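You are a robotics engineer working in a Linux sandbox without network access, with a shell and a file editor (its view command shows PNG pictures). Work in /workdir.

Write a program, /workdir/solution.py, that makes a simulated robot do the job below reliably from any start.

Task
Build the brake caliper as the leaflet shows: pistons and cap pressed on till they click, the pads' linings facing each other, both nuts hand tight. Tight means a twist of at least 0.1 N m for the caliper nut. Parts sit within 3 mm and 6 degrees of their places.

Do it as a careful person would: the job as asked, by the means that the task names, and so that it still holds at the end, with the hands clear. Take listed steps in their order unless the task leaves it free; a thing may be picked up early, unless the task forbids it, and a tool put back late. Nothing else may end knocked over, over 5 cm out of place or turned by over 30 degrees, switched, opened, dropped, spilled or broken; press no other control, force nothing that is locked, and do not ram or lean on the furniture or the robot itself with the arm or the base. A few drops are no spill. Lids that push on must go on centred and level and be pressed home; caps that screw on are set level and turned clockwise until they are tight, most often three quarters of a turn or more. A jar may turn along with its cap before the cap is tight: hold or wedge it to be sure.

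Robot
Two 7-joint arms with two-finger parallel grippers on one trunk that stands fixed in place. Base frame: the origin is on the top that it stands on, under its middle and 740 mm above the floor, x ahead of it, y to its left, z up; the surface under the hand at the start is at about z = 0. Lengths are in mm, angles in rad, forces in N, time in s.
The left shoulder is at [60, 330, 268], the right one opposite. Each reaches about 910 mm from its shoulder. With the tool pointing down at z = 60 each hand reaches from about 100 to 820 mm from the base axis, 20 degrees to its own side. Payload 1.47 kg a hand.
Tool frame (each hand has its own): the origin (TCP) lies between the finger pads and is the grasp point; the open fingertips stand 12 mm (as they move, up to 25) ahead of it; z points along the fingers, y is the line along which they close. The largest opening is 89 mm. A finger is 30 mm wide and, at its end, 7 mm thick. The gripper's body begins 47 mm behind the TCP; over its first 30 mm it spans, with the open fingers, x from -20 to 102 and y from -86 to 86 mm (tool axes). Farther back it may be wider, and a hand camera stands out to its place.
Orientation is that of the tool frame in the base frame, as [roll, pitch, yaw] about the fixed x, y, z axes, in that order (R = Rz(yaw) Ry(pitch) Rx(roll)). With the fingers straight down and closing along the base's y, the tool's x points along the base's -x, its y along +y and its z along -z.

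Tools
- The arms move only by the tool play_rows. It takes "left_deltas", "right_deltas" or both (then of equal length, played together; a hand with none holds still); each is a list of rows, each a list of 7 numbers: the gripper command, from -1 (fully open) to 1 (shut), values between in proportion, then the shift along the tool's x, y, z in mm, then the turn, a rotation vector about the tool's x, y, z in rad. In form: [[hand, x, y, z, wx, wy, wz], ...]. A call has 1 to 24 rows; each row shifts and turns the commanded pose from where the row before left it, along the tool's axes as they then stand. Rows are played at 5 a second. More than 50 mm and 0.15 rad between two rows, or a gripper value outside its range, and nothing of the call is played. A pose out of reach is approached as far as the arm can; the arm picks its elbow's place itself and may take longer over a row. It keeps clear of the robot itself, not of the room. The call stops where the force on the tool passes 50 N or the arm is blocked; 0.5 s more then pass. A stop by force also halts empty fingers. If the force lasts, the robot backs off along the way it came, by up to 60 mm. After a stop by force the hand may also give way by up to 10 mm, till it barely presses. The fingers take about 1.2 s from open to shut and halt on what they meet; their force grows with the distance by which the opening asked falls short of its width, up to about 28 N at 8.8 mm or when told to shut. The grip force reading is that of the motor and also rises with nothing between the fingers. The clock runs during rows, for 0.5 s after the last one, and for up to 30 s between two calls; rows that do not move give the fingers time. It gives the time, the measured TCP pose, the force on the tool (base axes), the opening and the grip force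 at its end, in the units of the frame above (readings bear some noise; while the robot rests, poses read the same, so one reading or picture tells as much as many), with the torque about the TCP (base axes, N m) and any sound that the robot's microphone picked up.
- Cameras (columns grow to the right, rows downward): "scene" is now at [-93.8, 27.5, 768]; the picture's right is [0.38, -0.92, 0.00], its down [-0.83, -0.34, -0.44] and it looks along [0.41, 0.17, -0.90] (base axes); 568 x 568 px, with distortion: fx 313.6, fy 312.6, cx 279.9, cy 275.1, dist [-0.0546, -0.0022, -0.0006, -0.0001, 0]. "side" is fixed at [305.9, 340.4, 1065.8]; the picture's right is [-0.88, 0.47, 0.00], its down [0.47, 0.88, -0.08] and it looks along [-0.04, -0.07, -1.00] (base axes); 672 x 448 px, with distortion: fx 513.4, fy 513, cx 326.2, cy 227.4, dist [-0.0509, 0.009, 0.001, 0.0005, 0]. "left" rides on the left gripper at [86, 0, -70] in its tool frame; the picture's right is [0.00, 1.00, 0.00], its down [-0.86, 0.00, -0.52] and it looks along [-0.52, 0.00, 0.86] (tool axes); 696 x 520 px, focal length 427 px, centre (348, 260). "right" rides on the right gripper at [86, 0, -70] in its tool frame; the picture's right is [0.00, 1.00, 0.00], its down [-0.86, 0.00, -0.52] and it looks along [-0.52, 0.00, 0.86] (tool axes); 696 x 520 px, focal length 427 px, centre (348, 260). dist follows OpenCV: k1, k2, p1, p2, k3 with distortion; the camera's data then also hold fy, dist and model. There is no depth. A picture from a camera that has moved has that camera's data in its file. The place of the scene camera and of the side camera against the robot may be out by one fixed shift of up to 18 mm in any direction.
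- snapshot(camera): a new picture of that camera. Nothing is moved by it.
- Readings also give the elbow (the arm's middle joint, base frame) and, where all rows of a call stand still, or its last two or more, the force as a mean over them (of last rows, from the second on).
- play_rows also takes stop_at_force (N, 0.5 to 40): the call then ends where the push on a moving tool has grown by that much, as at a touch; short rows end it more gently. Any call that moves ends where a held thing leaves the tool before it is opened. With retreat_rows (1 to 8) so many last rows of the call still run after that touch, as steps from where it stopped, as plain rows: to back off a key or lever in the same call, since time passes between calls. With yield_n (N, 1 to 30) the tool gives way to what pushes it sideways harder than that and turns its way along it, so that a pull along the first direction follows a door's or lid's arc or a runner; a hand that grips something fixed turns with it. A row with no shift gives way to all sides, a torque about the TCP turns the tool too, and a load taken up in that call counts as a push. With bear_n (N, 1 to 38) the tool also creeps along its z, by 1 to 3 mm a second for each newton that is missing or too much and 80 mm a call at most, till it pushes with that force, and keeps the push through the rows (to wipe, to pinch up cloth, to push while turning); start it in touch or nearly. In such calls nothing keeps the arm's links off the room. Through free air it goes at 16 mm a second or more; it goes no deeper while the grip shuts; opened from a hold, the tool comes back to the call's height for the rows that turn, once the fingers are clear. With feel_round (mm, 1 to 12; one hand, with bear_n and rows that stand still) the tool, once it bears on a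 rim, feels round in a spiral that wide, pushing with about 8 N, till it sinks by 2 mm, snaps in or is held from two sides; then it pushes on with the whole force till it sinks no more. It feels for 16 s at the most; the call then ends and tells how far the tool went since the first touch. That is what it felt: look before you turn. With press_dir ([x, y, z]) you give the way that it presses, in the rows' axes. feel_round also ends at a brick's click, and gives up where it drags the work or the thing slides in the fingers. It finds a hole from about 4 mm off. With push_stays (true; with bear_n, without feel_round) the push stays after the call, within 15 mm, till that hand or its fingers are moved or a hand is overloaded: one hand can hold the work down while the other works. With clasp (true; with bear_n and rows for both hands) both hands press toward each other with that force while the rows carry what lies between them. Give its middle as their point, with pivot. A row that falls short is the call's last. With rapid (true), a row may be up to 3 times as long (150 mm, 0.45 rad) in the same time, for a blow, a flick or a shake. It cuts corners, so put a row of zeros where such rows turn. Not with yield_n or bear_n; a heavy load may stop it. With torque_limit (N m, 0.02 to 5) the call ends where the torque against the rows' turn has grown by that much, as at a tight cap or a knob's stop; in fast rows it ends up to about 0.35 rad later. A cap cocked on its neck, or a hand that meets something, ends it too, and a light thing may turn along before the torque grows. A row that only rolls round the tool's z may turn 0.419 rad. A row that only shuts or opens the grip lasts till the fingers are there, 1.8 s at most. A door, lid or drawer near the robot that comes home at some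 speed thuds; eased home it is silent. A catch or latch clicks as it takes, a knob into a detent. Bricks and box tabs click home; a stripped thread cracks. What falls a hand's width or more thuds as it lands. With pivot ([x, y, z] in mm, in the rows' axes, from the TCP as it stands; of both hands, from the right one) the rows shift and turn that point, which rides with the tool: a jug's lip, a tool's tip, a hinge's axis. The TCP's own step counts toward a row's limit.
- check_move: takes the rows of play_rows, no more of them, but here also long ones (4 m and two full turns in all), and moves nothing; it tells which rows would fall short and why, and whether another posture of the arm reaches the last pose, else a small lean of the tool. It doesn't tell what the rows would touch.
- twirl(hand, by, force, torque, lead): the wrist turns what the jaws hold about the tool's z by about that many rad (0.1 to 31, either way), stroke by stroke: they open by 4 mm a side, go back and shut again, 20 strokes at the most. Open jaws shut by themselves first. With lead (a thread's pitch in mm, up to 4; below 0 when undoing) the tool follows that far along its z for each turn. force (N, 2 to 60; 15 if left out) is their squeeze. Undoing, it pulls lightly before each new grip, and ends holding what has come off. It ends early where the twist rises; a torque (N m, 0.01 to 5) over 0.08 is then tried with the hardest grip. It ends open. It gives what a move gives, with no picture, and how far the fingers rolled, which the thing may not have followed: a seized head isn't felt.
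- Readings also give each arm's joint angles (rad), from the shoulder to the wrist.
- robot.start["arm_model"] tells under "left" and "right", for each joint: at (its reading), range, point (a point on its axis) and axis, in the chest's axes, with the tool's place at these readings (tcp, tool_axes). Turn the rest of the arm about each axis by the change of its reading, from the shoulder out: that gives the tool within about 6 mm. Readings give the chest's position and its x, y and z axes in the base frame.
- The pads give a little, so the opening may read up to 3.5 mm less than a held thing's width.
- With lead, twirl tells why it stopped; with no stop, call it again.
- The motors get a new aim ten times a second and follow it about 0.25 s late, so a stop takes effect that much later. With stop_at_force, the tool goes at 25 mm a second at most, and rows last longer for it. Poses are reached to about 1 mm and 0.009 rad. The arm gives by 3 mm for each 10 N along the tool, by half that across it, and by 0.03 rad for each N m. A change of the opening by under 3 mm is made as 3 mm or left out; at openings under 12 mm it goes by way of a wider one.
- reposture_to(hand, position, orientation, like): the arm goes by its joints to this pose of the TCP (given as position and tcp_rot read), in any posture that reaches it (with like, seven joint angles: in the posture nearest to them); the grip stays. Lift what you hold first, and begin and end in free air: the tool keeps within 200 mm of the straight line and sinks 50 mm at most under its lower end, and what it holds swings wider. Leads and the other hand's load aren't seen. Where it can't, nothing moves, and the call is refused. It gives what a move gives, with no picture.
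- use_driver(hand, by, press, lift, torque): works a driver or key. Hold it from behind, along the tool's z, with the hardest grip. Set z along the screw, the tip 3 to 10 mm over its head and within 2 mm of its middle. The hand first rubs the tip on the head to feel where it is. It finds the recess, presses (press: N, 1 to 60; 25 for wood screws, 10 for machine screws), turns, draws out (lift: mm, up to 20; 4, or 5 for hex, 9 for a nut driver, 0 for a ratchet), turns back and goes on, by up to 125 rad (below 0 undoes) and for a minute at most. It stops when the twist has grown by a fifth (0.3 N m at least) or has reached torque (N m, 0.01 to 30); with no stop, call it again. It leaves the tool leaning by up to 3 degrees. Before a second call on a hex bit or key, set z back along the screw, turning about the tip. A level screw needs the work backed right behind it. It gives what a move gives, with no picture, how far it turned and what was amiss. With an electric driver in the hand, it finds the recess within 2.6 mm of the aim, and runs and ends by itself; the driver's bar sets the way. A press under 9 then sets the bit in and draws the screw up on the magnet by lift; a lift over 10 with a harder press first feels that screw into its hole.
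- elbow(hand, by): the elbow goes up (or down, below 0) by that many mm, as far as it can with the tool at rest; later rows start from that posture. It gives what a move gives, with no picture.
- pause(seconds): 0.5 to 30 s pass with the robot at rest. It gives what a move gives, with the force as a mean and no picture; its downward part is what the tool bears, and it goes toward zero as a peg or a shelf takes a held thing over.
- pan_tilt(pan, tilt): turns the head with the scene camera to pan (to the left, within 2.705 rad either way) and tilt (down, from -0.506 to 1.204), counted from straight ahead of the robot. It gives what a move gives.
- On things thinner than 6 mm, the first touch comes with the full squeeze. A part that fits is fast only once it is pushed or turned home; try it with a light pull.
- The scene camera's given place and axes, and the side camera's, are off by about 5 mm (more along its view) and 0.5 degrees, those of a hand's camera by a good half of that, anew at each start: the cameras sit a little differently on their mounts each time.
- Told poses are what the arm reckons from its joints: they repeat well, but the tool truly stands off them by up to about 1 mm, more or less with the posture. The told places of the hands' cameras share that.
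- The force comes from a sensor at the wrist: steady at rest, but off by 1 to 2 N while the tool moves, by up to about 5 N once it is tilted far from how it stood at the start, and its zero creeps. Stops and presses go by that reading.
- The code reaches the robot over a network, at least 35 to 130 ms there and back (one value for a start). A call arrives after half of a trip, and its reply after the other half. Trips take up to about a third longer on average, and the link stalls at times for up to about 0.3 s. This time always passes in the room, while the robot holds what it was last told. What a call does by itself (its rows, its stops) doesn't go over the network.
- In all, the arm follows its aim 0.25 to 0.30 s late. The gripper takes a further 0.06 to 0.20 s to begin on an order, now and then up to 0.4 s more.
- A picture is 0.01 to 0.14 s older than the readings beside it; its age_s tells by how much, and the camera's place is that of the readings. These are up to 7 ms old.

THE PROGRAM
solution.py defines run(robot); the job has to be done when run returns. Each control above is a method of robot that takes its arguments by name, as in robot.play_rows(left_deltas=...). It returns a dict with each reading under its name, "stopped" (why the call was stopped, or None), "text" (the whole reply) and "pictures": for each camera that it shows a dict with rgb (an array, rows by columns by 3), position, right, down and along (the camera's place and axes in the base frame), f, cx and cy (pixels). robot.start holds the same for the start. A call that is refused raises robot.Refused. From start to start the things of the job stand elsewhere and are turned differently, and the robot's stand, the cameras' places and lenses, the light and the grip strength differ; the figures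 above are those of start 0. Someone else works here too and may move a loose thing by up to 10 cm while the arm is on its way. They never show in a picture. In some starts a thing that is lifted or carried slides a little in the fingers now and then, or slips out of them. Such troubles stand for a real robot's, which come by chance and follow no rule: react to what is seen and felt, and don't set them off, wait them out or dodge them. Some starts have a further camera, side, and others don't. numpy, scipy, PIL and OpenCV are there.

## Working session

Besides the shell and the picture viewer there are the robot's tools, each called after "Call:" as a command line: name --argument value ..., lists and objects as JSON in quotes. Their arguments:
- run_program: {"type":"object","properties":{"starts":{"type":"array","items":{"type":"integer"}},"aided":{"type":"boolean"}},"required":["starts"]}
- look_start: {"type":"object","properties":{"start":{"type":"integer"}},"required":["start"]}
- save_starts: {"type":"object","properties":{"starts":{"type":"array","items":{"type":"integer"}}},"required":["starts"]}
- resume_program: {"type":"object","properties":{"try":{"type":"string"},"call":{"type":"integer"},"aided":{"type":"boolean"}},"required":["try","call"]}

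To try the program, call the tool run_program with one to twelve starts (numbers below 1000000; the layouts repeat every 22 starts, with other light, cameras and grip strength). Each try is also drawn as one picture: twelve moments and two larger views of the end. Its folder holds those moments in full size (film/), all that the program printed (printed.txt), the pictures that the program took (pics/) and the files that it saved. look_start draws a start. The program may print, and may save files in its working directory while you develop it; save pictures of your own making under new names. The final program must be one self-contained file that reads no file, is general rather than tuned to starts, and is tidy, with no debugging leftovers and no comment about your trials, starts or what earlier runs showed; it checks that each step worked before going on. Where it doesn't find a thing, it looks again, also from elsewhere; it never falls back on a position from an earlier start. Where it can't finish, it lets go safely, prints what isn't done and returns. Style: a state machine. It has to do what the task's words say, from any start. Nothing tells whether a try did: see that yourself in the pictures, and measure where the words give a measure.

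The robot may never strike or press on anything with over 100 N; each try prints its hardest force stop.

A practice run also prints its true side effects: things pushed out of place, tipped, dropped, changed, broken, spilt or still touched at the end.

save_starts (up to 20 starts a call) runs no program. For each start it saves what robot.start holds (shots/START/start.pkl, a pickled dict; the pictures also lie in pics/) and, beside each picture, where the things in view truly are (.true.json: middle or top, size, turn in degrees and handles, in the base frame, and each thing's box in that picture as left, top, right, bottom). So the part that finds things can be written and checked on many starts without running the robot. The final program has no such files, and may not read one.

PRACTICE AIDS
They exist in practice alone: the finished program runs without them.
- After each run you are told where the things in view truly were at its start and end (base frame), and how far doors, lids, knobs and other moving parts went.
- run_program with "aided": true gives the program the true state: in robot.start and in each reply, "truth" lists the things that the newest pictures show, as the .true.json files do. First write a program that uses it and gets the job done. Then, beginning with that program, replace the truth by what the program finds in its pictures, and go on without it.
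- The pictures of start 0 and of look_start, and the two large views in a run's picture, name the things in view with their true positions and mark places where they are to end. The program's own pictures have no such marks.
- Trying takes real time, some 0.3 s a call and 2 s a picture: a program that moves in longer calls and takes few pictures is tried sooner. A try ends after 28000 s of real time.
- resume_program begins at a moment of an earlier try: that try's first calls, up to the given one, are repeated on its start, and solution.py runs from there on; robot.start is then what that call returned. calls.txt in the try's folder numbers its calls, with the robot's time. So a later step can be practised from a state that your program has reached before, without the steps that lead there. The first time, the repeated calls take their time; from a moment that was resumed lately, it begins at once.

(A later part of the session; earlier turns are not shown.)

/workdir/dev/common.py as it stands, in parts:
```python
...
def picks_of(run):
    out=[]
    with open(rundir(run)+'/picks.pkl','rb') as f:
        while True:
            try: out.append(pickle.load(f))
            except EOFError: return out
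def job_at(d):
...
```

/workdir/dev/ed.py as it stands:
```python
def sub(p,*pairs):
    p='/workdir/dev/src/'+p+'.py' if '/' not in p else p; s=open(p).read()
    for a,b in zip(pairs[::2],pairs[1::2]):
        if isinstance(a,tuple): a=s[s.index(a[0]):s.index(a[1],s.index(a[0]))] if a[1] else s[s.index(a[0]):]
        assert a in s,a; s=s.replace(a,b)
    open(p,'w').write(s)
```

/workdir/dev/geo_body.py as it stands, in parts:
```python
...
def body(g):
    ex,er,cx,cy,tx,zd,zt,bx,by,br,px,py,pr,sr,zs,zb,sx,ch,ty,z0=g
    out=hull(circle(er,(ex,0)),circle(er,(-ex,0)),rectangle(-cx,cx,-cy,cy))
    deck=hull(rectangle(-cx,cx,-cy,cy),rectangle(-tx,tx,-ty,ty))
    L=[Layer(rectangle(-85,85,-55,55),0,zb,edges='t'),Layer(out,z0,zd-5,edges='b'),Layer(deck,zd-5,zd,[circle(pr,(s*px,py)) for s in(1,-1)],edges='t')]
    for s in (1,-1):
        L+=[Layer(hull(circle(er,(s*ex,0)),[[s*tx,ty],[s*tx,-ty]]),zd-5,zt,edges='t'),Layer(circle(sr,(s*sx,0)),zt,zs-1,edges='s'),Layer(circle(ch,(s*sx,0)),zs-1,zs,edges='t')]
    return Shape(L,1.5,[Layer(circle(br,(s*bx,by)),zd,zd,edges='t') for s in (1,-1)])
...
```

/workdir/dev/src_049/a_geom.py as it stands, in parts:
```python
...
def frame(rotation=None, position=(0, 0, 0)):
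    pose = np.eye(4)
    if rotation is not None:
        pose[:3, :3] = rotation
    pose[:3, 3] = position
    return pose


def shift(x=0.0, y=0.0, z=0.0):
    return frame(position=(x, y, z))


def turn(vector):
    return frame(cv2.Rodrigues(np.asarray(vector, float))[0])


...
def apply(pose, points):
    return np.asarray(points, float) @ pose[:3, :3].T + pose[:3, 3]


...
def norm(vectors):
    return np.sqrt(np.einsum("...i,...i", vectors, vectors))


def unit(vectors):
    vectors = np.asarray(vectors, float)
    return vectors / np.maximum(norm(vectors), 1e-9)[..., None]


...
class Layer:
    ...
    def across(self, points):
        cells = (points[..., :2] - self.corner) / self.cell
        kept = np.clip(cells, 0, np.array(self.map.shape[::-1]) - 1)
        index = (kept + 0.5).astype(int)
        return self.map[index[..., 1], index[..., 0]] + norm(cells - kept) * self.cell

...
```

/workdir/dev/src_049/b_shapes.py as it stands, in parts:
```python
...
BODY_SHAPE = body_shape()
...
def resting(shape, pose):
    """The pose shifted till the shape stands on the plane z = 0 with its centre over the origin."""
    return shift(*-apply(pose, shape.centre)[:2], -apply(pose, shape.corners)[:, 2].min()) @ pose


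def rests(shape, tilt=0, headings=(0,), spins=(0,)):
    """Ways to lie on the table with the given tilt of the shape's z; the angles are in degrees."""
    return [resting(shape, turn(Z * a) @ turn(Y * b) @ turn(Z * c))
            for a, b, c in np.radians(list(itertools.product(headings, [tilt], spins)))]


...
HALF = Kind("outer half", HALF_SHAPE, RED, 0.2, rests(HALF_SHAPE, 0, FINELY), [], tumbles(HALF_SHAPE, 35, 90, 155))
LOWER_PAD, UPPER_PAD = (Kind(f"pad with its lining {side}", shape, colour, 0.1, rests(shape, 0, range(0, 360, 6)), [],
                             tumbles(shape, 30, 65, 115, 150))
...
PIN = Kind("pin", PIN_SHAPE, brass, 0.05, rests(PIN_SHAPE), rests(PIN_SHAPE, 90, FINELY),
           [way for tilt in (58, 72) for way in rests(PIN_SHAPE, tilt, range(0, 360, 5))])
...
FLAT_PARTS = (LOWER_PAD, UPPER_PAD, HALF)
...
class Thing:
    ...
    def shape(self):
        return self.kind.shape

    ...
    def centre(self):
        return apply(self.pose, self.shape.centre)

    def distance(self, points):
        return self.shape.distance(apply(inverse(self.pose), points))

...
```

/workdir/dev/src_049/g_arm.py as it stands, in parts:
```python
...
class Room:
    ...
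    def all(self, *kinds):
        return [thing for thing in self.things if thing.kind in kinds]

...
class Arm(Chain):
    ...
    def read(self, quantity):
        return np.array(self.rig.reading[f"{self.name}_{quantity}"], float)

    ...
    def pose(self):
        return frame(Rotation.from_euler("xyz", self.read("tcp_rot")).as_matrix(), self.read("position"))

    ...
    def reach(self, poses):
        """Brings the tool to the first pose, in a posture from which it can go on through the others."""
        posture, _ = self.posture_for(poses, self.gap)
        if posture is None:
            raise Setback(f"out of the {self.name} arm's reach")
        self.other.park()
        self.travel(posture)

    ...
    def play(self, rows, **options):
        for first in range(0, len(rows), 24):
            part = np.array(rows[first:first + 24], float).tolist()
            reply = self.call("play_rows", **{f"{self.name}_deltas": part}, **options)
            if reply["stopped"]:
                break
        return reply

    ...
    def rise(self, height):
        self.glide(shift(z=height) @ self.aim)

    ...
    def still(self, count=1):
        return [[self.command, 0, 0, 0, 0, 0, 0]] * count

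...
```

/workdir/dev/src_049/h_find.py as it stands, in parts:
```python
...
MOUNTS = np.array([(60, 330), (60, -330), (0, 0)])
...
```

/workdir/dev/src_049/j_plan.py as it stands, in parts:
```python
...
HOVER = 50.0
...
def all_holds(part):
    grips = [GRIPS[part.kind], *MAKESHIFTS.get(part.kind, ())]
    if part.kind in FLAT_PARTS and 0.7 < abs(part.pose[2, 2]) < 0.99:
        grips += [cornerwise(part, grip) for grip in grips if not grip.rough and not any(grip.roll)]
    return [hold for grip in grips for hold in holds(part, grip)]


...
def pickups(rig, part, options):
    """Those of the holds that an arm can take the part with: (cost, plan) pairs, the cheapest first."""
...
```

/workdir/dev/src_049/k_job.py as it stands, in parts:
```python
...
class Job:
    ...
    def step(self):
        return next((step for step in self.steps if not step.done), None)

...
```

View /workdir/runs/049_start454/film.png

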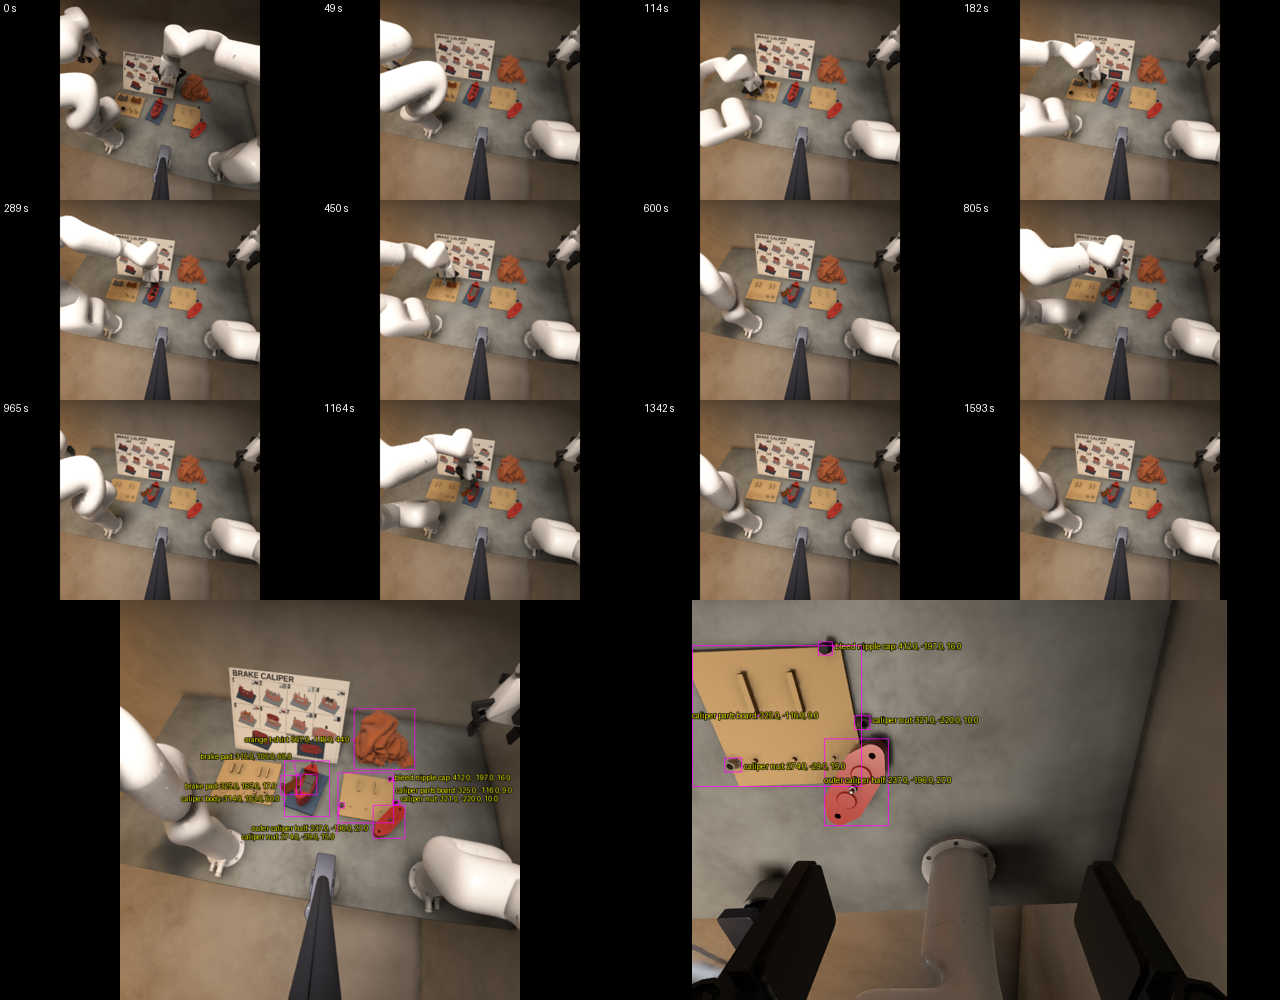

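```bash
cd /workdir/runs; awk 'NR>=562 && NR<=640' 049_start453/calls.txt | awk '{printf "%s:%s:%s ", $1,$2,$4}'; echo; ls 049_start454/pics/*.png | tail -22 | xargs -n1 basename | tr '\n' ' '; echo; ls 049_start463/pics/*.png | xargs -n1 basename | tr '\n' ' '; cat ../dev/mont.py
```

```text
562:1235.8:play_rows 563:1237.4:play_rows 564:1238.7:reposture_to 565:1240.5:play_rows 566:1241.6:pause 567:1241.6:snapshot 568:1243.8:reposture_to 569:1244.8:pause 570:1244.9:snapshot 571:1248.5:reposture_to 572:1250.2:reposture_to 573:1252.0:reposture_to 574:1253.0:pause 575:1253.1:snapshot 576:1254.9:reposture_to 577:1256.8:reposture_to 578:1257.9:pause 579:1258.0:snapshot 580:1265.8:play_rows 581:1267.3:reposture_to 582:1268.5:reposture_to 583:1269.6:pause 584:1269.6:snapshot 585:1270.9:play_rows 586:1273.3:play_rows 587:1274.9:play_rows 588:1276.3:play_rows 589:1277.9:play_rows 590:1279.9:reposture_to 591:1281.0:reposture_to 592:1282.0:reposture_to 593:1283.0:reposture_to 594:1284.0:pause 595:1284.1:snapshot 596:1286.0:play_rows 597:1287.1:pause 598:1287.2:snapshot 599:1288.4:play_rows 600:1290.1:play_rows 601:1292.6:play_rows 602:1293.8:play_rows 603:1295.6:play_rows 604:1297.1:play_rows 605:1298.1:reposture_to 606:1299.2:pause 607:1299.2:snapshot 608:1300.8:play_rows 609:1303.7:play_rows 610:1305.5:play_rows 611:1306.3:play_rows 612:1308.1:play_rows 613:1308.9:play_rows 614:1310.7:play_rows 615:1311.5:play_rows 616:1313.3:play_rows 617:1314.1:play_rows 618:1315.9:play_rows 619:1316.7:play_rows 620:1318.5:play_rows 621:1319.3:play_rows 622:1321.1:play_rows 623:1322.4:reposture_to 624:1324.4:play_rows 625:1325.5:pause 626:1325.5:snapshot 627:1327.7:reposture_to 628:1328.8:pause 629:1328.8:snapshot 630:1331.9:play_rows 631:1333.0:reposture_to 632:1334.0:pause 633:1334.1:snapshot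 634:1335.7:play_rows 635:1338.3:play_rows 636:1340.1:play_rows 637:1340.9:play_rows 638:1342.7:play_rows 639:1343.5:play_rows 640:1345.3:play_rows 
652_left.png 656_left.png 660_left.png 665_left.png 674_scene.png 678_right.png 682_right.png 690_left.png 695_left.png 703_left.png 706_left.png 710_left.png 714_left.png 723_scene.png 727_right.png 731_right.png 739_left.png 744_left.png 747_left.png 753_left.png 757_left.png 760_left.png 
000_left.png 000_right.png 000_scene.png 000_side.png 010_scene.png 015_right.png 022_right.png 032_left.png 040_left.png 045_left.png 049_left.png 056_left.png 060_left.png 065_left.png 082_left.png 085_left.png 110_right.png 126_right.png 131_right.png 144_left.png 150_left.png 157_left.png 169_left.png 172_left.png 182_left.png 194_left.png 198_left.png 203_left.png 206_left.png 212_left.png 224_left.png 227_left.png 238_left.png 243_left.png 249_left.png 252_left.png 259_left.png 270_left.png 274_left.png 293_right.png 297_right.png 310_left.png 313_left.png 317_left.png 345_scene.png 349_right.png 353_right.png 362_left.png 368_left.png 373_left.png 377_left.png 381_left.png 385_left.png 390_left.png 393_left.png 397_left.png 412_left.png 430_right.png 448_left.png 452_left.png 470_right.png 481_scene.png 486_right.png 490_right.png 498_left.png 504_left.png 511_left.png 514_left.png 528_right.png 532_right.png 537_right.png 542_right.png 546_right.png 551_right.png 555_right.png 559_right.png 568_scene.png 572_right.png 576_right.png 584_left.png 588_left.png 594_left.png 598_left.png 603_left.png 607_left.png 623_right.png 634_right.png 637_right.png 649_right.png 655_right.png 659_right.png 663_right.png 668_right.png 679_right.png 682_right.png 693_right.png 698_right.png 715_left.png 718_left.png 733_right.png 745_right.png 748_right.png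 758_right.png 762_right.png 766_right.png 769_right.png 773_right.png 785_right.png 788_right.png 796_right.png 811_right.png 815_right.png 818_right.png 821_right.png 825_right.png 836_right.png 839_right.png 849_right.png 862_right.png 865_right.png 869_right.png 872_right.png 876_right.png 888_right.png 891_right.png 899_right.png 910_right.png 914_right.png import cv2,numpy as np,sys,glob
def mont(ims,cols,out,labels=None):
    h=max(i.shape[0] for i in ims); w=max(i.shape[1] for i in ims)
    rows=(len(ims)+cols-1)//cols
    M=np.zeros((rows*h,cols*w,3),np.uint8)
    for k,i in enumerate(ims):
        if i.ndim==2: i=np.dstack([i]*3)
        M[k//cols*h:k//cols*h+i.shape[0],k%cols*w:k%cols*w+i.shape[1]]=i
        if labels: cv2.putText(M,str(labels[k]),(k%cols*w+3,k//cols*h+16),0,.55,(0,255,255),1,cv2.LINE_AA)
    cv2.imwrite(out,M)
if __name__=='__main__':
    # mont.py out cols scale crop(x0,y0,x1,y1 or -) files
    out,cols,sc,crop=sys.argv[1:5]; fs=sys.argv[5:]
    ims=[]
    for f in fs:
        i=cv2.imread(f)
        if 'left' in f or 'right' in f: i=i[::-1,::-1]
        if crop!='-':
            a=[int(v) for v in crop.split(',')]; i=i[a[1]:a[3],a[0]:a[2]]
        ims.append(cv2.resize(i,None,fx=float(sc),fy=float(sc),interpolation=cv2.INTER_CUBIC if float(sc)>1 else cv2.INTER_AREA))
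    mont(ims,int(cols),out,[f.split('/')[-1][:-4] for f in fs])
```

```bash
cd /workdir/runs; python3 ../dev/mont.py ../v/a.png 2 0.8 - 049_start454/pics/{747,753,757,760}_left.png; python3 ../dev/mont.py ../v/b.png 4 0.45 - 049_start463/pics/{381_left,390_left,412_left,448_left,511_left,537_right,546_right,555_right,594_left,603_left,649_right,655_right,663_right,693_right,715_left,758_right}.png
```

```text
(no output)
```

View /workdir/v/a.png

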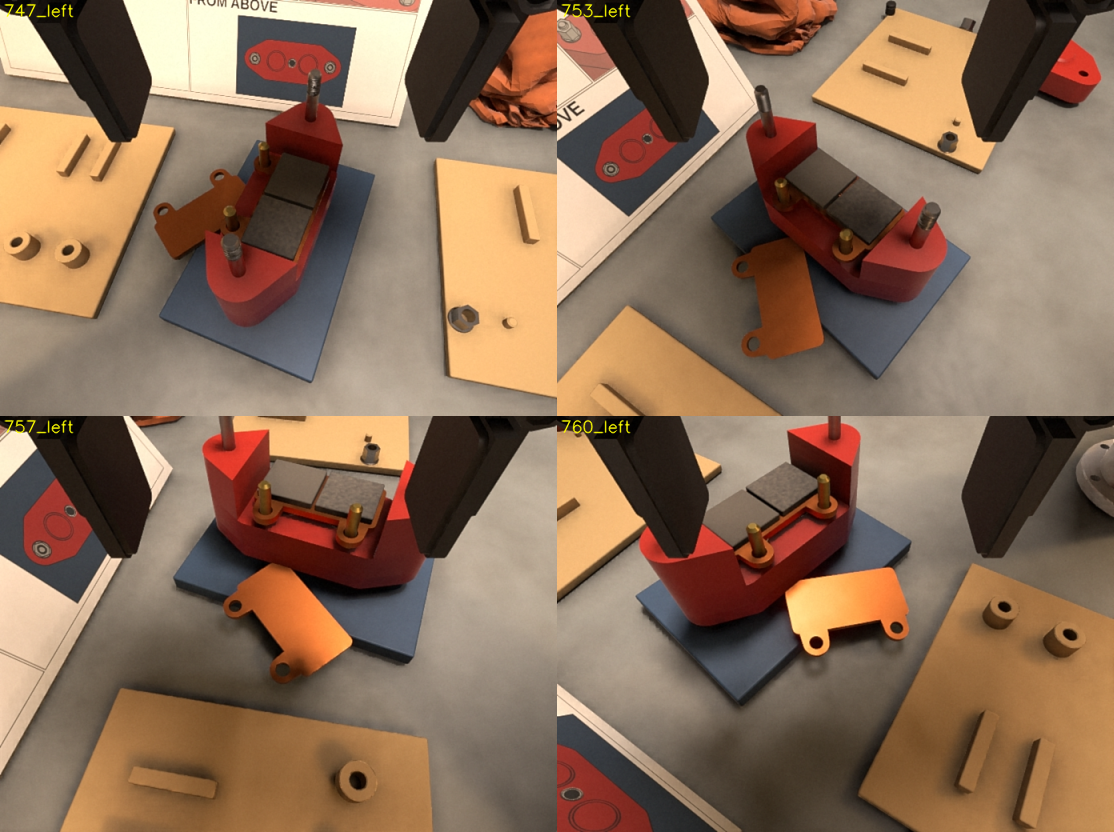

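View /workdir/v/b.png

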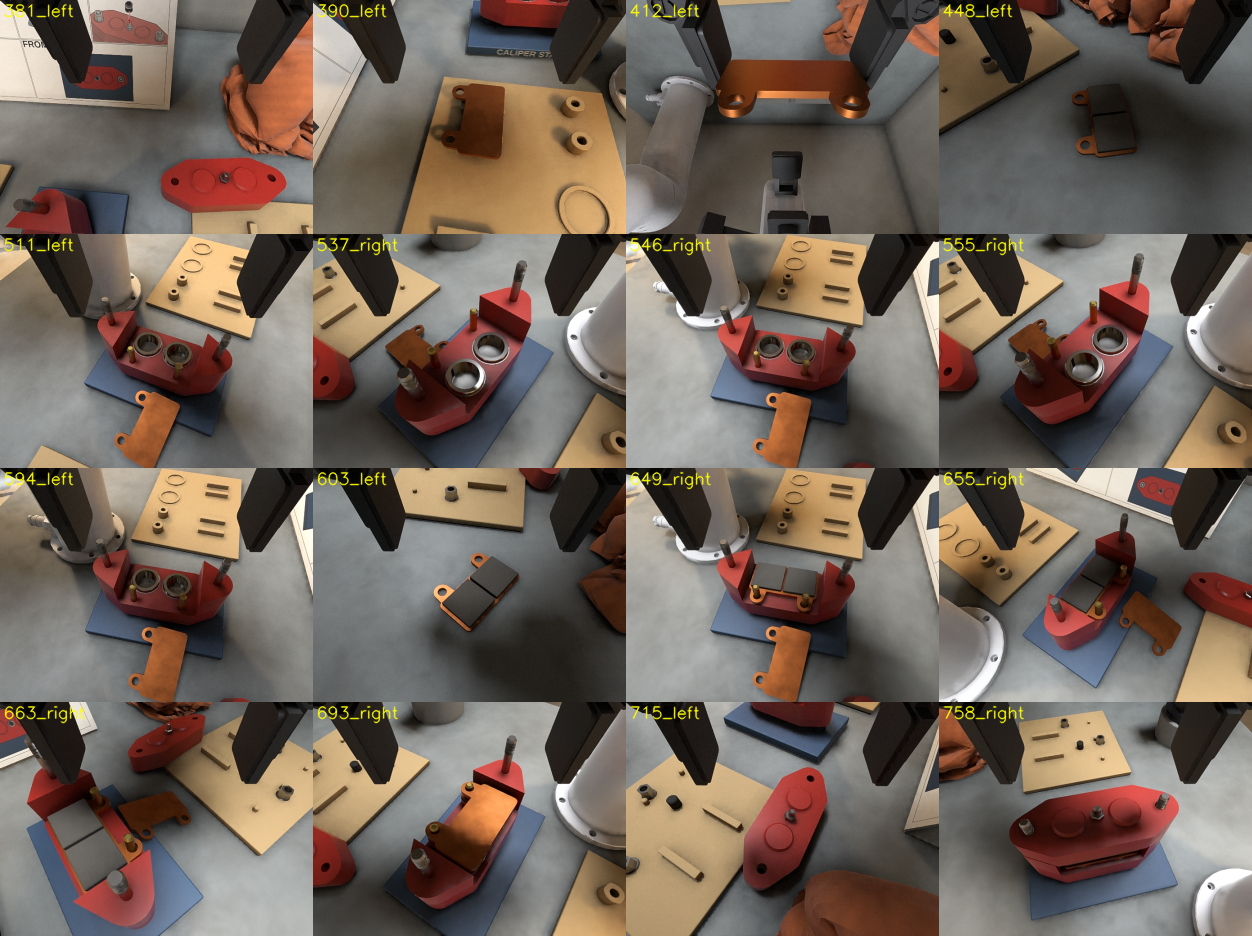

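```bash
cd /workdir; cat > solution.py <<'E'
def run(robot):
    print(robot.start.get("heard"), "|", robot.start["stopped"])
E
cat dev/build_resume.py; sed -n 200,320p dev/src/j_plan.py; cat dev/t_drop2.py; grep -ho "'heard': [^}]*" runs/0[34]*/trace.txt | sort | uniq -c | sort -rn | head
```

```text
"""build_resume.py start ndone bodyx bodyy yaw hx hy hz [max_states] [setbacks]"""
import sys,pickle,subprocess
a=[float(x) for x in sys.argv[1:]]; a+=[99,1][len(a)-8:]
m=pickle.load(open(f'/workdir/shots/{int(a[0])%22}/start.pkl','rb'))['arm_model']
open('/tmp/resume_hook.py','w').write(f'''

def run(robot):
    _, n, bx, by, yaw, hx, hy, hz, most, setbacks = {a}
    for h in ('left', 'right'):
        r = robot.play_rows(**{{h + '_deltas': [[-1, 0, 0, 0, 0, 0, 0]]}})
    r = dict(robot.pause(seconds=1)); r['pictures'] = {{h: robot.snapshot(camera=h)['pictures'][h] for h in ('left', 'right')}}
    r['arm_model'] = {m!r}
    robot.start.update(r)
    job = Job(robot); job.setbacks = int(setbacks)
    job.body = Thing(BODY, shift(bx, by) @ turn(Z * np.radians(yaw)), SURE)
    for s in job.steps[:int(n)]: s.part = Thing(s.kind, job.body.pose @ s.seat, 1); s.done = True
    job.room.things = [job.body, *job.fitted]
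    job.last_seen[job.step.kind].append(Thing(job.step.kind, shift(hx, hy, hz))); first = job.step
    state = job.recover
    while state and most > 0 and not first.done:
        most -= 1
        try: state = state()
        except job.mishaps as mishap: state = job.retry(mishap, job.recover)
    print('step done:', first.done)
''')
subprocess.run(['/workdir/dev/build.sh','/workdir/dev/dbg.py','/tmp/resume_hook.py'])
def upright_way(arms, point, gap, strokes):
    """An arm and its way down that puts the fingertips on the point, with room to roll by the first stroke that fits."""
    for stroke in strokes:
        options = []
        for arm, bearing in itertools.product(arms, np.arange(12) * PI / 6):
            tool = shift(*point) @ turn(Z * bearing) @ DOWN @ shift(z=-finger_length(gap))
            rolls = [tool @ turn(Z * stroke * share) for share in (0.25, 0.5, -0.25, -0.5) if stroke]
            options.append((arm.posture_for(descent(tool) + rolls, gap)[1], arm, descent(tool) + rolls))
        cost, arm, way = min(options, key=cost_of)
        if cost < np.inf:
            return arm, way
    raise Setback("neither hand can stand upright there")


def free_spots(room, part):
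    """Level, empty places where the part could be set down, the handiest first."""
    spots, size, heaps = [], part.shape.radius, [thing for thing in room.things if thing.kind.name == "cloth"]
    for place in itertools.product(range(180, 381, 20), range(-460, 500, 20)):
        ring = np.vstack([circle(radius, place, 16) for radius in (0.4 * size, size, size + 8, size + 16)])
        floors = {room.floor(NUT, point) for point in ring[-16::2]}
        if floors not in ({0}, {BOARD_TOP}) or any(heap.distance([*place, 5]) < size + 60 for heap in heaps):
            continue
        if room.clearance(np.c_[ring, np.tile((min(floors) + 5, 0), (len(ring), 1))], [part]) > 4.5:
            spots.append(np.array([*place, min(floors)]))
    spots.sort(key=lambda spot: norm(spot[:2] - (290, part.centre[1] / 3)))
    kept = []
    for spot in spots:
        if all(norm(spot - other) > 45 for other in [*kept, part.centre]):
            kept.append(spot)
    return kept[:12]


def places_for(plan, part, lying, spots):
    """Poses at the spots, tilted like `lying`, in which the arm can leave a part held by the plan, the handiest first."""
    arm, gaps, lying = plan.arm, (plan.grip.width, plan.opening), resting(part.shape, frame(lying[:3, :3]))
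    for spot in spots:
        places = [shift(*spot) @ turn(Z * bearing) @ lying for bearing in np.arange(12) * PI / 6]
        costs = [arm.posture_for(descent(tool), plan.opening, plan.posture)[1]
                 if arm.room.admits(tool, gaps, [part]) else np.inf for tool in places @ inverse(plan.grasp)]
        yield from (places[index] for index in np.argsort(costs) if costs[index] < np.inf)


def hands_clash(*plans):
    """Whether two hands would touch as they take the same part, or let it go."""
    swept = []
    for plan in plans:
        tool = inverse(plan.grasp)
        balls = np.vstack([*hand_balls(plan.grip.width), *hand_balls(plan.opening)])
        swept.append(placed_balls(tool[None, :3, :3], apply(tool, np.outer((2, -15, -30), Z)), balls).reshape(-1, 4))
    return gap_between(*swept) < 10


def handover_plan(rig, part):
    """A grasp of a flat part that lies the wrong way up, and how the other hand takes it over and lays it down aright."""
    if part.kind not in FLAT_PARTS or part.pose[2, 2] > 0.2:
        return None
    upright, spots = Thing(part.kind, np.eye(4)), free_spots(rig.room, part)
    square = [(tool, grip) for penalty, tool, grip in all_holds(upright) if penalty == 0 and lean_of(tool) < 0.01]
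    firm = [hold for hold in all_holds(part) if not hold[2].rough]
    for (_, plan), (tool, grip) in itertools.product(pickups(rig, part, firm), square):
        giver, taker = plan.arm, plan.arm.other
        relay, best = Plan(taker, None, grip, inverse(tool), min(grip.width + 16, WIDEST)), np.inf
        for roll in [] if hands_clash(plan, relay) else np.arange(8) * PI / 4:
            offer = shift(*MEETING_POINT) @ turn(X * np.sign(giver.shoulder[1]) * PI / 2) @ turn(Z * roll)
            posture, cost = taker.posture_for(thrust(offer @ plan.grasp @ tool), relay.opening)
            cost += giver.posture_for(thrust(offer)[::-1], plan.opening, plan.posture)[1]
            if cost < best:
                best, plan.layover, relay.posture = cost, offer @ plan.grasp, posture
        if best < np.inf:
            relay.layover = next(places_for(relay, part, upright.pose, spots), None)
        if relay.layover is not None:
            return replace(plan, relay=relay)
    return None


def turnabout_plan(rig, part, step, body):
    """A pin does not stay on its end, so it is laid down pointing a way that lets an arm take and seat it."""
    if part.kind is not PIN:
        return None
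    spots = free_spots(rig.room, part)
    for _, plan in pickups(rig, part, all_holds(part))[:3]:
        for place in places_for(plan, part, part.pose, spots):
            if direct_plan(rig, replace(part, pose=place), step, body):
                return replace(plan, layover=place)
    return None


def layover_plan(rig, part):
    """A grasp and a place where the part can be left more upright, a pin in a socket, or at least within better reach."""
    spots, options = free_spots(rig.room, part), []
    sockets = [apply(board.pose, (*socket, BOARD_TOP)) for board in rig.room.all(PAD_BOARD) for socket in SOCKETS]
    good_enough = max((angle_between(part.pose[:3, 2], Z) - 0.8) * (part.kind not in (*FLAT_PARTS, PIN)), 0.01)
    for cost, plan in pickups(rig, part, all_holds(part)):
        options.append((cost + 40, plan, part.pose))
        for pitch in [aligning(plan.grasp[:3, 2], -Z), *(turn(Y * angle) for angle in np.radians(range(-75, 76, 5)))]:
            lying = resting(part.shape, frame((DOWN @ pitch @ plan.grasp)[:3, :3]))
            left_over = angle_between(lying[:3, 2], Z)
            tool = shift(-300) @ lying @ inverse(plan.grasp)
            steady = left_over > 1.3 or not pinches_flange(part, plan.grasp)
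            if left_over < good_enough and steady and rig.room.admits(tool, (plan.grip.width, plan.opening), [part]):
                options.append((cost + 15 * left_over + 2 * lean_of(tool), plan, lying))
    for _, plan, lying in sorted(options, key=cost_of)[:60]:
        for place in places_for(plan, part, lying, sockets if part.kind is PIN and lying[2, 2] > 0.9 else spots):
            return replace(plan, layover=place)
    return None


def plan_for(rig, part, step, body):
    """The most direct way to take the part; only where room is short does the hand go closer to other things."""
    for margin in HAND_MARGINS:
        rig.room.hand_margin = margin
        plan = direct_plan(rig, part, step, body)
        if not plan and part.kind is PIN and abs(part.pose[2, 2]) < 0.7:
            part.pose = spun(part.shape, part.pose, part.pose[:3, 0])  # It goes in either end first.
            plan = direct_plan(rig, part, step, body)
        plan = plan or handover_plan(rig, part) or turnabout_plan(rig, part, step, body) or layover_plan(rig, part)
        if plan:
            return plan
    return None
from t_drop import *
def two(a):
    run,ids,nstep,truth=a; run=rundir(run); V=load_views(run); job=newjob(run,V); job.move_body(body_of(V[ids[0]]).pose)
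    for s in job.steps[:nstep]: s.part=Thing(s.kind,job.body.pose@s.seat,1); s.done=True
    job.overviews=lambda:[mkview(V[i]) for i in ids]; job.setbacks=1; t=time.time()
    import cProfile,pstats; pr=cProfile.Profile(); pr.enable(); job.survey(); job.views_of=lambda c,d:sorted(job.overviews(),key=lambda v:norm(v.project(c)-v.middle))[:2]; t=time.time(); job.rummage(Thing(job.step.kind,shift(*truth)@shift(-40,-50))); pr.disable()
    print(run[-3:],f'{time.time()-t:.0f}s',[(x.centre.round().tolist(),tl(x.pose),round(x.score,2)) for x in job.loose(job.step.kind)],truth,flush=True)
    job.part=max(job.loose(job.step.kind),key=job.urgency); job.room.things=[x for x in job.room.things if x is job.part or x in job.known]
    print(run[-3:],planned(job),flush=True)
    pickle.dump([(x.kind.name,x.pose) for x in job.room.things],open(f'/tmp/room{run[-3:]}.pkl','wb'))
if __name__=='__main__': Pool(2).map(two,[((31,309),range(44,48),4,(430,528,35)),((31,304),range(53,57),6,(364,-108,17)),((31,348),range(47,51),5,(263,88,11))],1)
    168 'heard': 'snap'
     32 'heard': 'thud'
```

Call:
resume_program --try "049_start453" --call 601 --aided true

```text
start 453: the program ran to its end; ended at 1293 s after 0 calls; force stops 0; side effects: bc cap is still touched; picture: runs/050_start453/film.png
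truly, at the start (base frame, mm): caliper body middle [213.0, -36.0, 60.0], turned -87.0 degrees; pad pin middle [230.0, 136.0, 32.0], turned -90.0 degrees; brake pad middle [326.0, 237.0, 23.0], turned -90.0 degrees; pad pin middle [230.0, 96.0, 32.0], turned -90.0 degrees; brake pad middle [326.0, 127.0, 23.0], turned 90.0 degrees; outer caliper half middle [286.0, -331.0, 33.0], turned 178.0 degrees; brake piston middle [229.0, 256.0, 20.0], turned -90.0 degrees; caliper nut middle [252.0, -213.0, 15.0], turned 127.0 degrees; brake piston middle [264.0, 206.0, 20.0], turned 78.0 degrees; caliper nut middle [259.0, -285.0, 15.0], turned 115.0 degrees; bleed nipple cap middle [204.0, -270.0, 16.0], turned -122.0 degrees; brake caliper leaflet middle [556.0, 43.0, 133.0], turned -92.0 degrees; brake pad board middle [279.0, 182.0, 12.0], turned -90.0 degrees; orange t-shirt middle [517.0, -297.0, 44.0], its own corners (two of the hem, then the upper outer ends) [[423.0, -306.0, 4.0], [527.0, -278.0, 2.0], [436.0, -426.0, 12.0], [448.0, -238.0, 1.0]], the middle of its top edge [627.0, -330.0, 5.0], 12% lying open
truly, at the end (base frame, mm): caliper body middle [212.0, -36.0, 60.0], turned -86.0 degrees; pad pin middle [234.0, -60.0, 61.0], turned -145.0 degrees; brake pad middle [214.0, -36.0, 65.0], turned -86.0 degrees; pad pin middle [231.0, -9.0, 61.0], turned -101.0 degrees; brake pad middle [214.0, -36.0, 74.0], turned 94.0 degrees; outer caliper half middle [212.0, -35.0, 102.0], turned -86.0 degrees; brake piston middle [207.0, -55.0, 49.0], turned -156.0 degrees; caliper nut middle [208.0, 21.0, 112.0], turned 83.0 degrees; brake piston middle [205.0, -18.0, 49.0], turned -175.0 degrees; caliper nut middle [216.0, -93.0, 112.0], turned 81.0 degrees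; bleed nipple cap middle [212.0, -36.0, 119.0], turned -121.0 degrees; brake pad board middle [279.0, 182.0, 12.0], turned -90.0 degrees; caliper parts board middle [271.0, -278.0, 9.0], turned -87.0 degrees; brake caliper leaflet middle [556.0, 43.0, 133.0], turned -92.0 degrees; orange t-shirt middle [517.0, -297.0, 44.0], its own corners (two of the hem, then the upper outer ends) [[423.0, -306.0, 4.0], [527.0, -278.0, 2.0], [436.0, -426.0, 12.0], [448.0, -238.0, 1.0]], the middle of its top edge [627.0, -330.0, 5.0], 12% lying open
snap | stopped in row 10 (left hand): it sank and bears again, or is held from two sides; the commanded pose is now the measured one
```

```bash
cd /workdir; cp dev/solution_049.py solution.py
```

```text
(no output)
```

```bash
cd /workdir/dev; python3 - <<'E'
from ed import sub
sub('g_arm','''    """The robot with its newest readings."""
''','''    """The robot with its newest readings and a count of the clicks that it hears."""
''','''        self.chance = np.random.default_rng(0)
''','''        self.chance, self.clicks = np.random.default_rng(0), 0
''','''        self.reading = getattr(self.robot, control)(**arguments)
''','''        self.reading = getattr(self.robot, control)(**arguments)
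        self.clicks += any(sound in self.reading.get("heard", "") for sound in ("snap", "click"))
''')
sub('k_job','''        arm.reach(way)
        # A piston would''','''        arm.reach(way)
        self.rig.clicks = 0
        # A piston would''','''        free_force = arm.read("force")
''','''        free_force, clicks = arm.read("force"), self.rig.clicks
''','''            step.fast = "heard" in self.rig.reading or "heard" in arm.play(arm.still(6), bear_n=force)
            if step.fast:
                break
''','''            if self.rig.clicks == clicks:
                arm.play(arm.still(6), bear_n=force)
            if self.rig.clicks > clicks:
                break
''','''        arm.aim = arm.pose
        arm.rise(HOVER)
        return self.check

    def screw''','''        step.fast, arm.aim = self.rig.clicks > 0, arm.pose  # It may have clicked as early as it was set in.
        arm.rise(HOVER)
        return self.check

    def screw''','''        step.done, self.setbacks = True, 0
''','''        step.done, self.setbacks, self.rig.clicks = True, 0, 0
''')
E
grep -n "heard" mock*.py | head -3; nproc; cd ../runs; for f in 029*/printed.txt 030*/printed.txt 031*/printed.txt 037*/printed.txt 041*/printed.txt 046*/printed.txt 049*/printed.txt; do if grep -q "slipped\|Not done" $f; then echo "${f:0:12} $(grep slipped $f | sed 's/Setback: the //; s/ slipped.*//; s/ with its lining//' | tr '\n' ',') $(tail -1 $f | cut -c1-30)"; fi; done; ls -d 029* 030* 031* 037* 041* 046* 049* | wc -l
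```

```text
mock_world.py:81:                if bear_n>25 and near.pose[2,3]>job.step.seat[2,3]+.1: near.pose=shift(z=job.step.seat[2,3]-near.pose[2,3])@near.pose; return s.reply(heard='snap')
2
030_start232 piston, The caliper is built.
030_start304  Not done: piston, piston, pin,
030_start309 piston,piston, Not done: piston, piston, pin,
030_start312 piston, The caliper is built.
031_start304 outer half, Not done: outer half, nut, nut
031_start309 pad up, Not done: pad with its lining 
031_start335 piston, The caliper is built.
031_start348 pad down, Not done: pad with its lining 
037_start403 piston,pad up, The caliper is built.
037_start406 pad up, The caliper is built.
037_start409 pad down,pad down, The caliper is built.
037_start410 piston, The caliper is built.
037_start411 pad up, The caliper is built.
041_start412 piston, Not done: piston, pin, pin, pa
041_start413 pad down, The caliper is built.
041_start419 nut, The caliper is built.
041_start421 piston, The caliper is built.
046_start440 outer half, The caliper is built.
046_start450  Not done: pin, pad with its li
049_start453 pad down, Not done: cap
049_start454 pad down, Not done: pad with its lining 
049_start457 piston, The caliper is built.
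049_start462 piston,outer half, The caliper is built.
049_start463 pad up,pad up, The caliper is built.
84
```

```bash
cd /workdir/dev; sed -n 1,30p src/b_shapes.py; grep -n "def hand_balls" -A28 src/e_kin.py; grep -n "def distance" -A14 src/a_geom.py
```

```text
# --------------------------------------------------------------------------- what the things look like

SIDES = (1, -1)
BOARD_TOP, DECK, TOWER_TOP, STUD_TOP = 9.0, 56.0, 84.0, 120.0
BORES = [(18.5 * side, -6.0) for side in SIDES]
PIN_HOLES = [(26.0 * side, 20.5) for side in SIDES]
STUDS = [(57.0 * side, 0.0) for side in SIDES]
EARS = [(26.0 * side, 18.5) for side in SIDES]
CASTING = hull(rectangle(-40, 40, -28, 28), *[circle(16, stud) for stud in STUDS])


def body_shape():
    deck = hull(rectangle(-40, 40, -28, 28), rectangle(-42.5, 42.5, -26.7, 26.7))
    layers = [Layer(rectangle(-85, 85, -55, 55), 0, 13, edges="t"), Layer(CASTING, 27.5, DECK - 5, edges="b"),
              Layer(deck, DECK - 5, DECK, [circle(3.7, hole) for hole in PIN_HOLES], "t")]
    for side, stud in zip(SIDES, STUDS):
        tower = hull(circle(16, stud), [(42.5 * side, 26.7), (42.5 * side, -26.7)])
        layers += [Layer(tower, DECK - 5, TOWER_TOP, edges="t"),
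                   Layer(circle(3.8, stud), TOWER_TOP, STUD_TOP - 1, edges="s"),
                   Layer(circle(3.0, stud), STUD_TOP - 1, STUD_TOP, edges="t")]
    return Shape(layers, 2.0, [Layer(circle(17, bore), DECK, DECK, edges="t") for bore in BORES])


def half_layers(z):
    return [Layer(CASTING, z, z + 22, [circle(4.5, stud) for stud in STUDS], "tb"),
            *[Layer(circle(12.8, (23 * side, 0)), z + 22, z + 25.5, edges="t") for side in SIDES],
            Layer(circle(5.6, corners=12)[1::2], z + 22, z + 27, edges="t"), Layer(circle(2.6), z + 27, z + 36, edges="ts")]

37:def hand_balls(gap):
38-    """The hand as balls in the tool frame: the bulky ones, and the fine ones of the fingers."""
39-    half, tip = gap / 2, finger_length(gap)
40-    bulky = [(92, 0, -83, 23), (55, 0, -112, 14), (-42, 0, -103, 26)]
41-    fine = []
42-    for side in (1, -1):
43-        bulky += [(0, 24 * side, -79, 34), (0, 18 * side, -125, 39), (0, side * (44 + 0.75 * half), -45 - 0.55 * half, 14)]
44-        fine += [(x, side * (half + 3.4), tip - z, 3.4) for x in np.linspace(-12.6, 12.6, 7) for z in (3.4, 9, 16, 25, 36)]
45-        fine += [(x, side * (half + 10), tip - z, 5) for x in (-3.5, 3.5) for z in (14, 22, 31)]
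46-        fine += [(0, side * (half + 12), tip - 43, 11), (0, side * (half + 26), tip - 59, 11)]
47-    return np.array(bulky, float), np.array(fine, float)
48-
49-
50-def finger_balls(gap):
51-    """A few coarse balls that cover the fingers."""
52-    return [(0, side * (gap / 2 + out), finger_length(gap) - back, 18) for side in SIDES for out, back in ((3, 11), (12, 38))]
53-
54-
55-def about(axis, angles):
56-    """A stack of turns about y (1) or z (2)."""
57-    i, j = (axis + 1) % 3, (axis + 2) % 3
58-    turns = np.zeros((len(angles), 3, 3))
59-    turns[:, axis, axis] = 1
60-    turns[:, i, i] = turns[:, j, j] = np.cos(angles)
61-    turns[:, j, i] = np.sin(angles)
62-    turns[:, i, j] = -turns[:, j, i]
63-    return turns
64-
65-
136:    def distance(self, points):
137-        across = self.across(points)
138-        along = np.maximum(self.z0 - points[..., 2], points[..., 2] - self.z1)
139-        return np.where((across > 0) & (along > 0), np.hypot(across, along), np.maximum(across, along))
140-
141-    def edge_samples(self, spacing):
142-        """Rows of point, tangent and the normals of the two faces that meet there."""
143-        rows = []
144-        for contour in [self.outline] + [hole[::-1] for hole in self.holes]:
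145-            sides = np.roll(contour, -1, 0) - contour
146-            tangents = np.c_[unit(sides), np.zeros(len(sides))]
147-            normals = np.cross(tangents, Z)
148-            ends = np.cumsum(norm(sides))
149-            count = max(16, int(ends[-1] / spacing))
150-            for at in (np.arange(count) + 0.5) * ends[-1] / count:
--
197:    def distance(self, points):
198-        return np.min([layer.distance(points) for layer in self.layers], axis=0)
199-
200-    def hides(self, points, eye):
201-        """Which points lie behind the solid as seen from the eye (all in its own frame)."""
202-        along = points[:, None] + unit(eye - points)[:, None] * self.RAY_STEPS[:, None]
203-        cells = np.clip((along - self.grid_corner) / self.cell + 0.5, 0, np.array(self.solid.shape) - 1).astype(int)
204-        return self.solid[cells[..., 0], cells[..., 1], cells[..., 2]].any(1)
205-
206-    def visible(self, eye, outline_only=False):
207-        """Indices of the edge samples that show from the eye."""
208-        sight = eye - self.points
209-        front_a, front_b = (sight * self.face_a).sum(1) > 0, (sight * self.face_b).sum(1) > 0
210-        shown = front_a != front_b
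211-        if not outline_only:
```

```bash
cd /workdir/dev; cat > t_take.py <<'E'
from common import *
from multiprocessing import Pool
import time
RUNS=[f'/workdir/runs/{r}' for r in ('037_start400','037_start401','037_start404','037_start405','037_start407','037_start410','037_start411','041_start414','041_start415','041_start418')]
STEP={'piston':0,'pin':2,'low':4,'up':5,'half':6,'nut':7,'cap':9}
def case(name,seed):
    rng=np.random.default_rng(seed); d=next(p for p in picks_of(RUNS[seed%len(RUNS)]) if p['done']==STEP[name]); job=job_at(d); part=job.part; k=part.kind
    job.room.things=[t for t in job.room.things if t is part or t in job.known]
    while True:
        ways=k.fallen if (k.fallen and (k is PIN or rng.random()<.7)) else k.upright
        way=ways[rng.integers(len(ways))]
        if k in FLAT_PARTS and rng.random()<.3: way=rests(k.shape,180)[0]
        xy=rng.uniform((-130,-100),(130,100)); on=(abs(xy)<(85,55)).all()
        local=shift(*xy,13*on)@turn(Z*rng.uniform(0,7))@way
        if not on and k in FLAT_PARTS and BODY_SHAPE.layers[0].distance(apply(local,k.shape.points)+.5*Z).min()<0:
            out=unit(np.r_[xy-np.clip(xy,(-85,-55),(85,55)),0])
            for a in np.arange(.05,.9,.02):
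                l2=shift(*xy)@resting(k.shape,turn(np.cross(Z,out)*a)@frame(local[:3,:3]))
                if BODY_SHAPE.layers[0].distance(apply(l2,k.shape.points)+.5*Z).min()>0: break
            local=l2
        pts=apply(local,k.shape.points)
        if BODY_SHAPE.layers[1].across(pts).min()<0: continue
        part.pose=job.body.pose@local; w=apply(part.pose,k.shape.points)
        if all(t.distance(w+.6*Z).min()>-.1 for t in job.room.things if t is not part) and norm(MOUNTS-part.centre[:2]).min()>70+k.shape.radius: return job,local
def one(a):
    job,local=case(*a); part=job.part; t=time.time(); job.room.hand_margin=3
    H=all_holds(part); H.sort(key=cost_of)
    ok=any(pickups(job.rig,part,[h]) for h in H)
    return a,ok,apply(local,part.shape.centre).round().tolist(),round(float(BODY_SHAPE.layers[1].across(apply(local,part.shape.points)).min())),round(np.degrees(np.arccos(np.clip(local[2,2],-1,1)))),part.centre[:2].round().tolist()
if __name__=='__main__':
  with Pool(2) as p:
    for name in sys.argv[2:]:
        t=time.time(); R=p.map(one,[(name,s) for s in range(int(sys.argv[1]))],1)
        print(name,sum(r[1] for r in R),'/',len(R),f'{time.time()-t:.0f}s',flush=True)
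        for r in R:
            if not r[1]: print('   ',r[0][1],*r[2:])
E
OMP_NUM_THREADS=1 timeout 560 python3 t_take.py 60 up piston pin half nut cap
```

```text
up 58 / 60 38s
    36 [102.0, -19.0, 14.0] 6 13 [153.0, 243.0]
    48 [-125.0, 52.0, 11.0] 34 11 [136.0, 8.0]
piston 49 / 60 38s
    6 [-1.0, 52.0, 29.0] 5 90 [256.0, 173.0]
    7 [72.0, -55.0, 29.0] 21 90 [142.0, 55.0]
    12 [44.0, -77.0, 16.0] 32 90 [299.0, -51.0]
    22 [-107.0, 31.0, 16.0] 27 90 [155.0, 67.0]
    30 [-106.0, 19.0, 16.0] 18 90 [90.0, -180.0]
    43 [65.0, -47.0, 29.0] 10 90 [151.0, 66.0]
    50 [-113.0, 11.0, 16.0] 25 90 [92.0, -190.0]
    51 [-50.0, -49.0, 24.0] 7 0 [133.0, 239.0]
    53 [83.0, 38.0, 29.0] 12 90 [126.0, -18.0]
    57 [-18.0, 45.0, 29.0] 2 90 [248.0, -28.0]
    58 [-51.0, -72.0, 16.0] 30 90 [271.0, -47.0]
pin 41 / 60 46s
    2 [-52.0, 63.0, 3.0] 33 90 [213.0, 95.0]
    10 [-76.0, 66.0, 3.0] 45 90 [70.0, -130.0]
    11 [117.0, 24.0, 3.0] 32 90 [242.0, 93.0]
    14 [-36.0, 41.0, 16.0] 8 90 [268.0, 250.0]
    17 [-74.0, -23.0, 16.0] 9 90 [291.0, 49.0]
    18 [57.0, -44.0, 16.0] 16 90 [339.0, 41.0]
    19 [111.0, -45.0, 3.0] 34 90 [153.0, 235.0]
    24 [63.0, 64.0, 3.0] 38 90 [319.0, 162.0]
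    26 [-69.0, -86.0, 3.0] 46 90 [323.0, 312.0]
    28 [100.0, 53.0, 3.0] 49 90 [316.0, 145.0]
    33 [18.0, 82.0, 3.0] 31 90 [187.0, -67.0]
    34 [97.0, -51.0, 3.0] 33 90 [219.0, 96.0]
    41 [94.0, -32.0, 3.0] 17 90 [182.0, 102.0]
    42 [-97.0, -10.0, 3.0] 21 90 [163.0, 25.0]
    44 [-88.0, 71.0, 3.0] 42 90 [282.0, 309.0]
    47 [121.0, -36.0, 3.0] 50 90 [96.0, 27.0]
    50 [-25.0, -47.0, 16.0] 7 90 [191.0, -152.0]
    51 [-50.0, -49.0, 16.0] 20 90 [132.0, 239.0]
    57 [-54.0, -33.0, 16.0] 2 90 [270.0, 55.0]
half 58 / 60 60s
    30 [-47.0, -63.0, 18.0] 7 166 [191.0, -179.0]
    46 [-9.0, -74.0, 18.0] 17 180 [263.0, 299.0]
nut 47 / 60 167s
    0 [28.0, 46.0, 19.0] 10 0 [146.0, -55.0]
    3 [78.0, 16.0, 23.0] 2 37 [133.0, 4.0]
    5 [4.0, -43.0, 19.0] 6 0 [309.0, 59.0]
    25 [-74.0, -26.0, 21.0] 8 98 [236.0, 91.0]
    29 [5.0, -47.0, 21.0] 11 98 [259.0, 237.0]
    34 [-67.0, 30.0, 23.0] 6 37 [249.0, 275.0]
    36 [102.0, -19.0, 10.0] 25 37 [153.0, 243.0]
    45 [77.0, 19.0, 19.0] 3 0 [393.0, 104.0]
    48 [4.0, 39.0, 23.0] 2 37 [248.0, 74.0]
    50 [12.0, 95.0, 6.0] 58 0 [97.0, -40.0]
    53 [83.0, 38.0, 21.0] 20 98 [126.0, -18.0]
    54 [-109.0, 15.0, 10.0] 30 37 [223.0, 312.0]
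    57 [-18.0, 45.0, 23.0] 7 37 [248.0, -28.0]
cap 38 / 60 59s
    0 [28.0, 46.0, 19.0] 12 0 [147.0, -56.0]
    3 [78.0, 16.0, 19.0] 3 90 [133.0, 4.0]
    5 [80.0, 3.0, 20.0] 1 0 [393.0, 89.0]
    6 [45.0, -34.0, 19.0] 1 90 [209.0, 258.0]
    12 [-81.0, -64.0, 6.0] 46 90 [175.0, -29.0]
    14 [-36.0, 41.0, 20.0] 6 0 [267.0, 249.0]
    21 [28.0, 42.0, 20.0] 8 0 [238.0, 185.0]
    25 [-74.0, -26.0, 19.0] 7 90 [237.0, 92.0]
    26 [-112.0, 43.0, 6.0] 52 90 [367.0, 181.0]
    29 [5.0, -47.0, 19.0] 11 90 [259.0, 237.0]
    32 [-69.0, 22.0, 19.0] 1 90 [192.0, 55.0]
    34 [-67.0, 30.0, 19.0] 8 90 [248.0, 275.0]
    36 [102.0, -19.0, 6.0] 28 90 [152.0, 244.0]
    39 [-95.0, -39.0, 6.0] 33 90 [359.0, 229.0]
    43 [65.0, -47.0, 19.0] 21 90 [152.0, 66.0]
    45 [77.0, 19.0, 20.0] 6 0 [394.0, 105.0]
    48 [4.0, 39.0, 19.0] 2 90 [247.0, 76.0]
    51 [-50.0, -49.0, 20.0] 17 0 [132.0, 239.0]
    53 [83.0, 38.0, 19.0] 22 90 [126.0, -17.0]
    54 [-109.0, 15.0, 6.0] 31 90 [222.0, 312.0]
    57 [-18.0, 45.0, 19.0] 10 90 [248.0, -28.0]
    59 [-100.0, -25.0, 6.0] 27 90 [364.0, 215.0]
```

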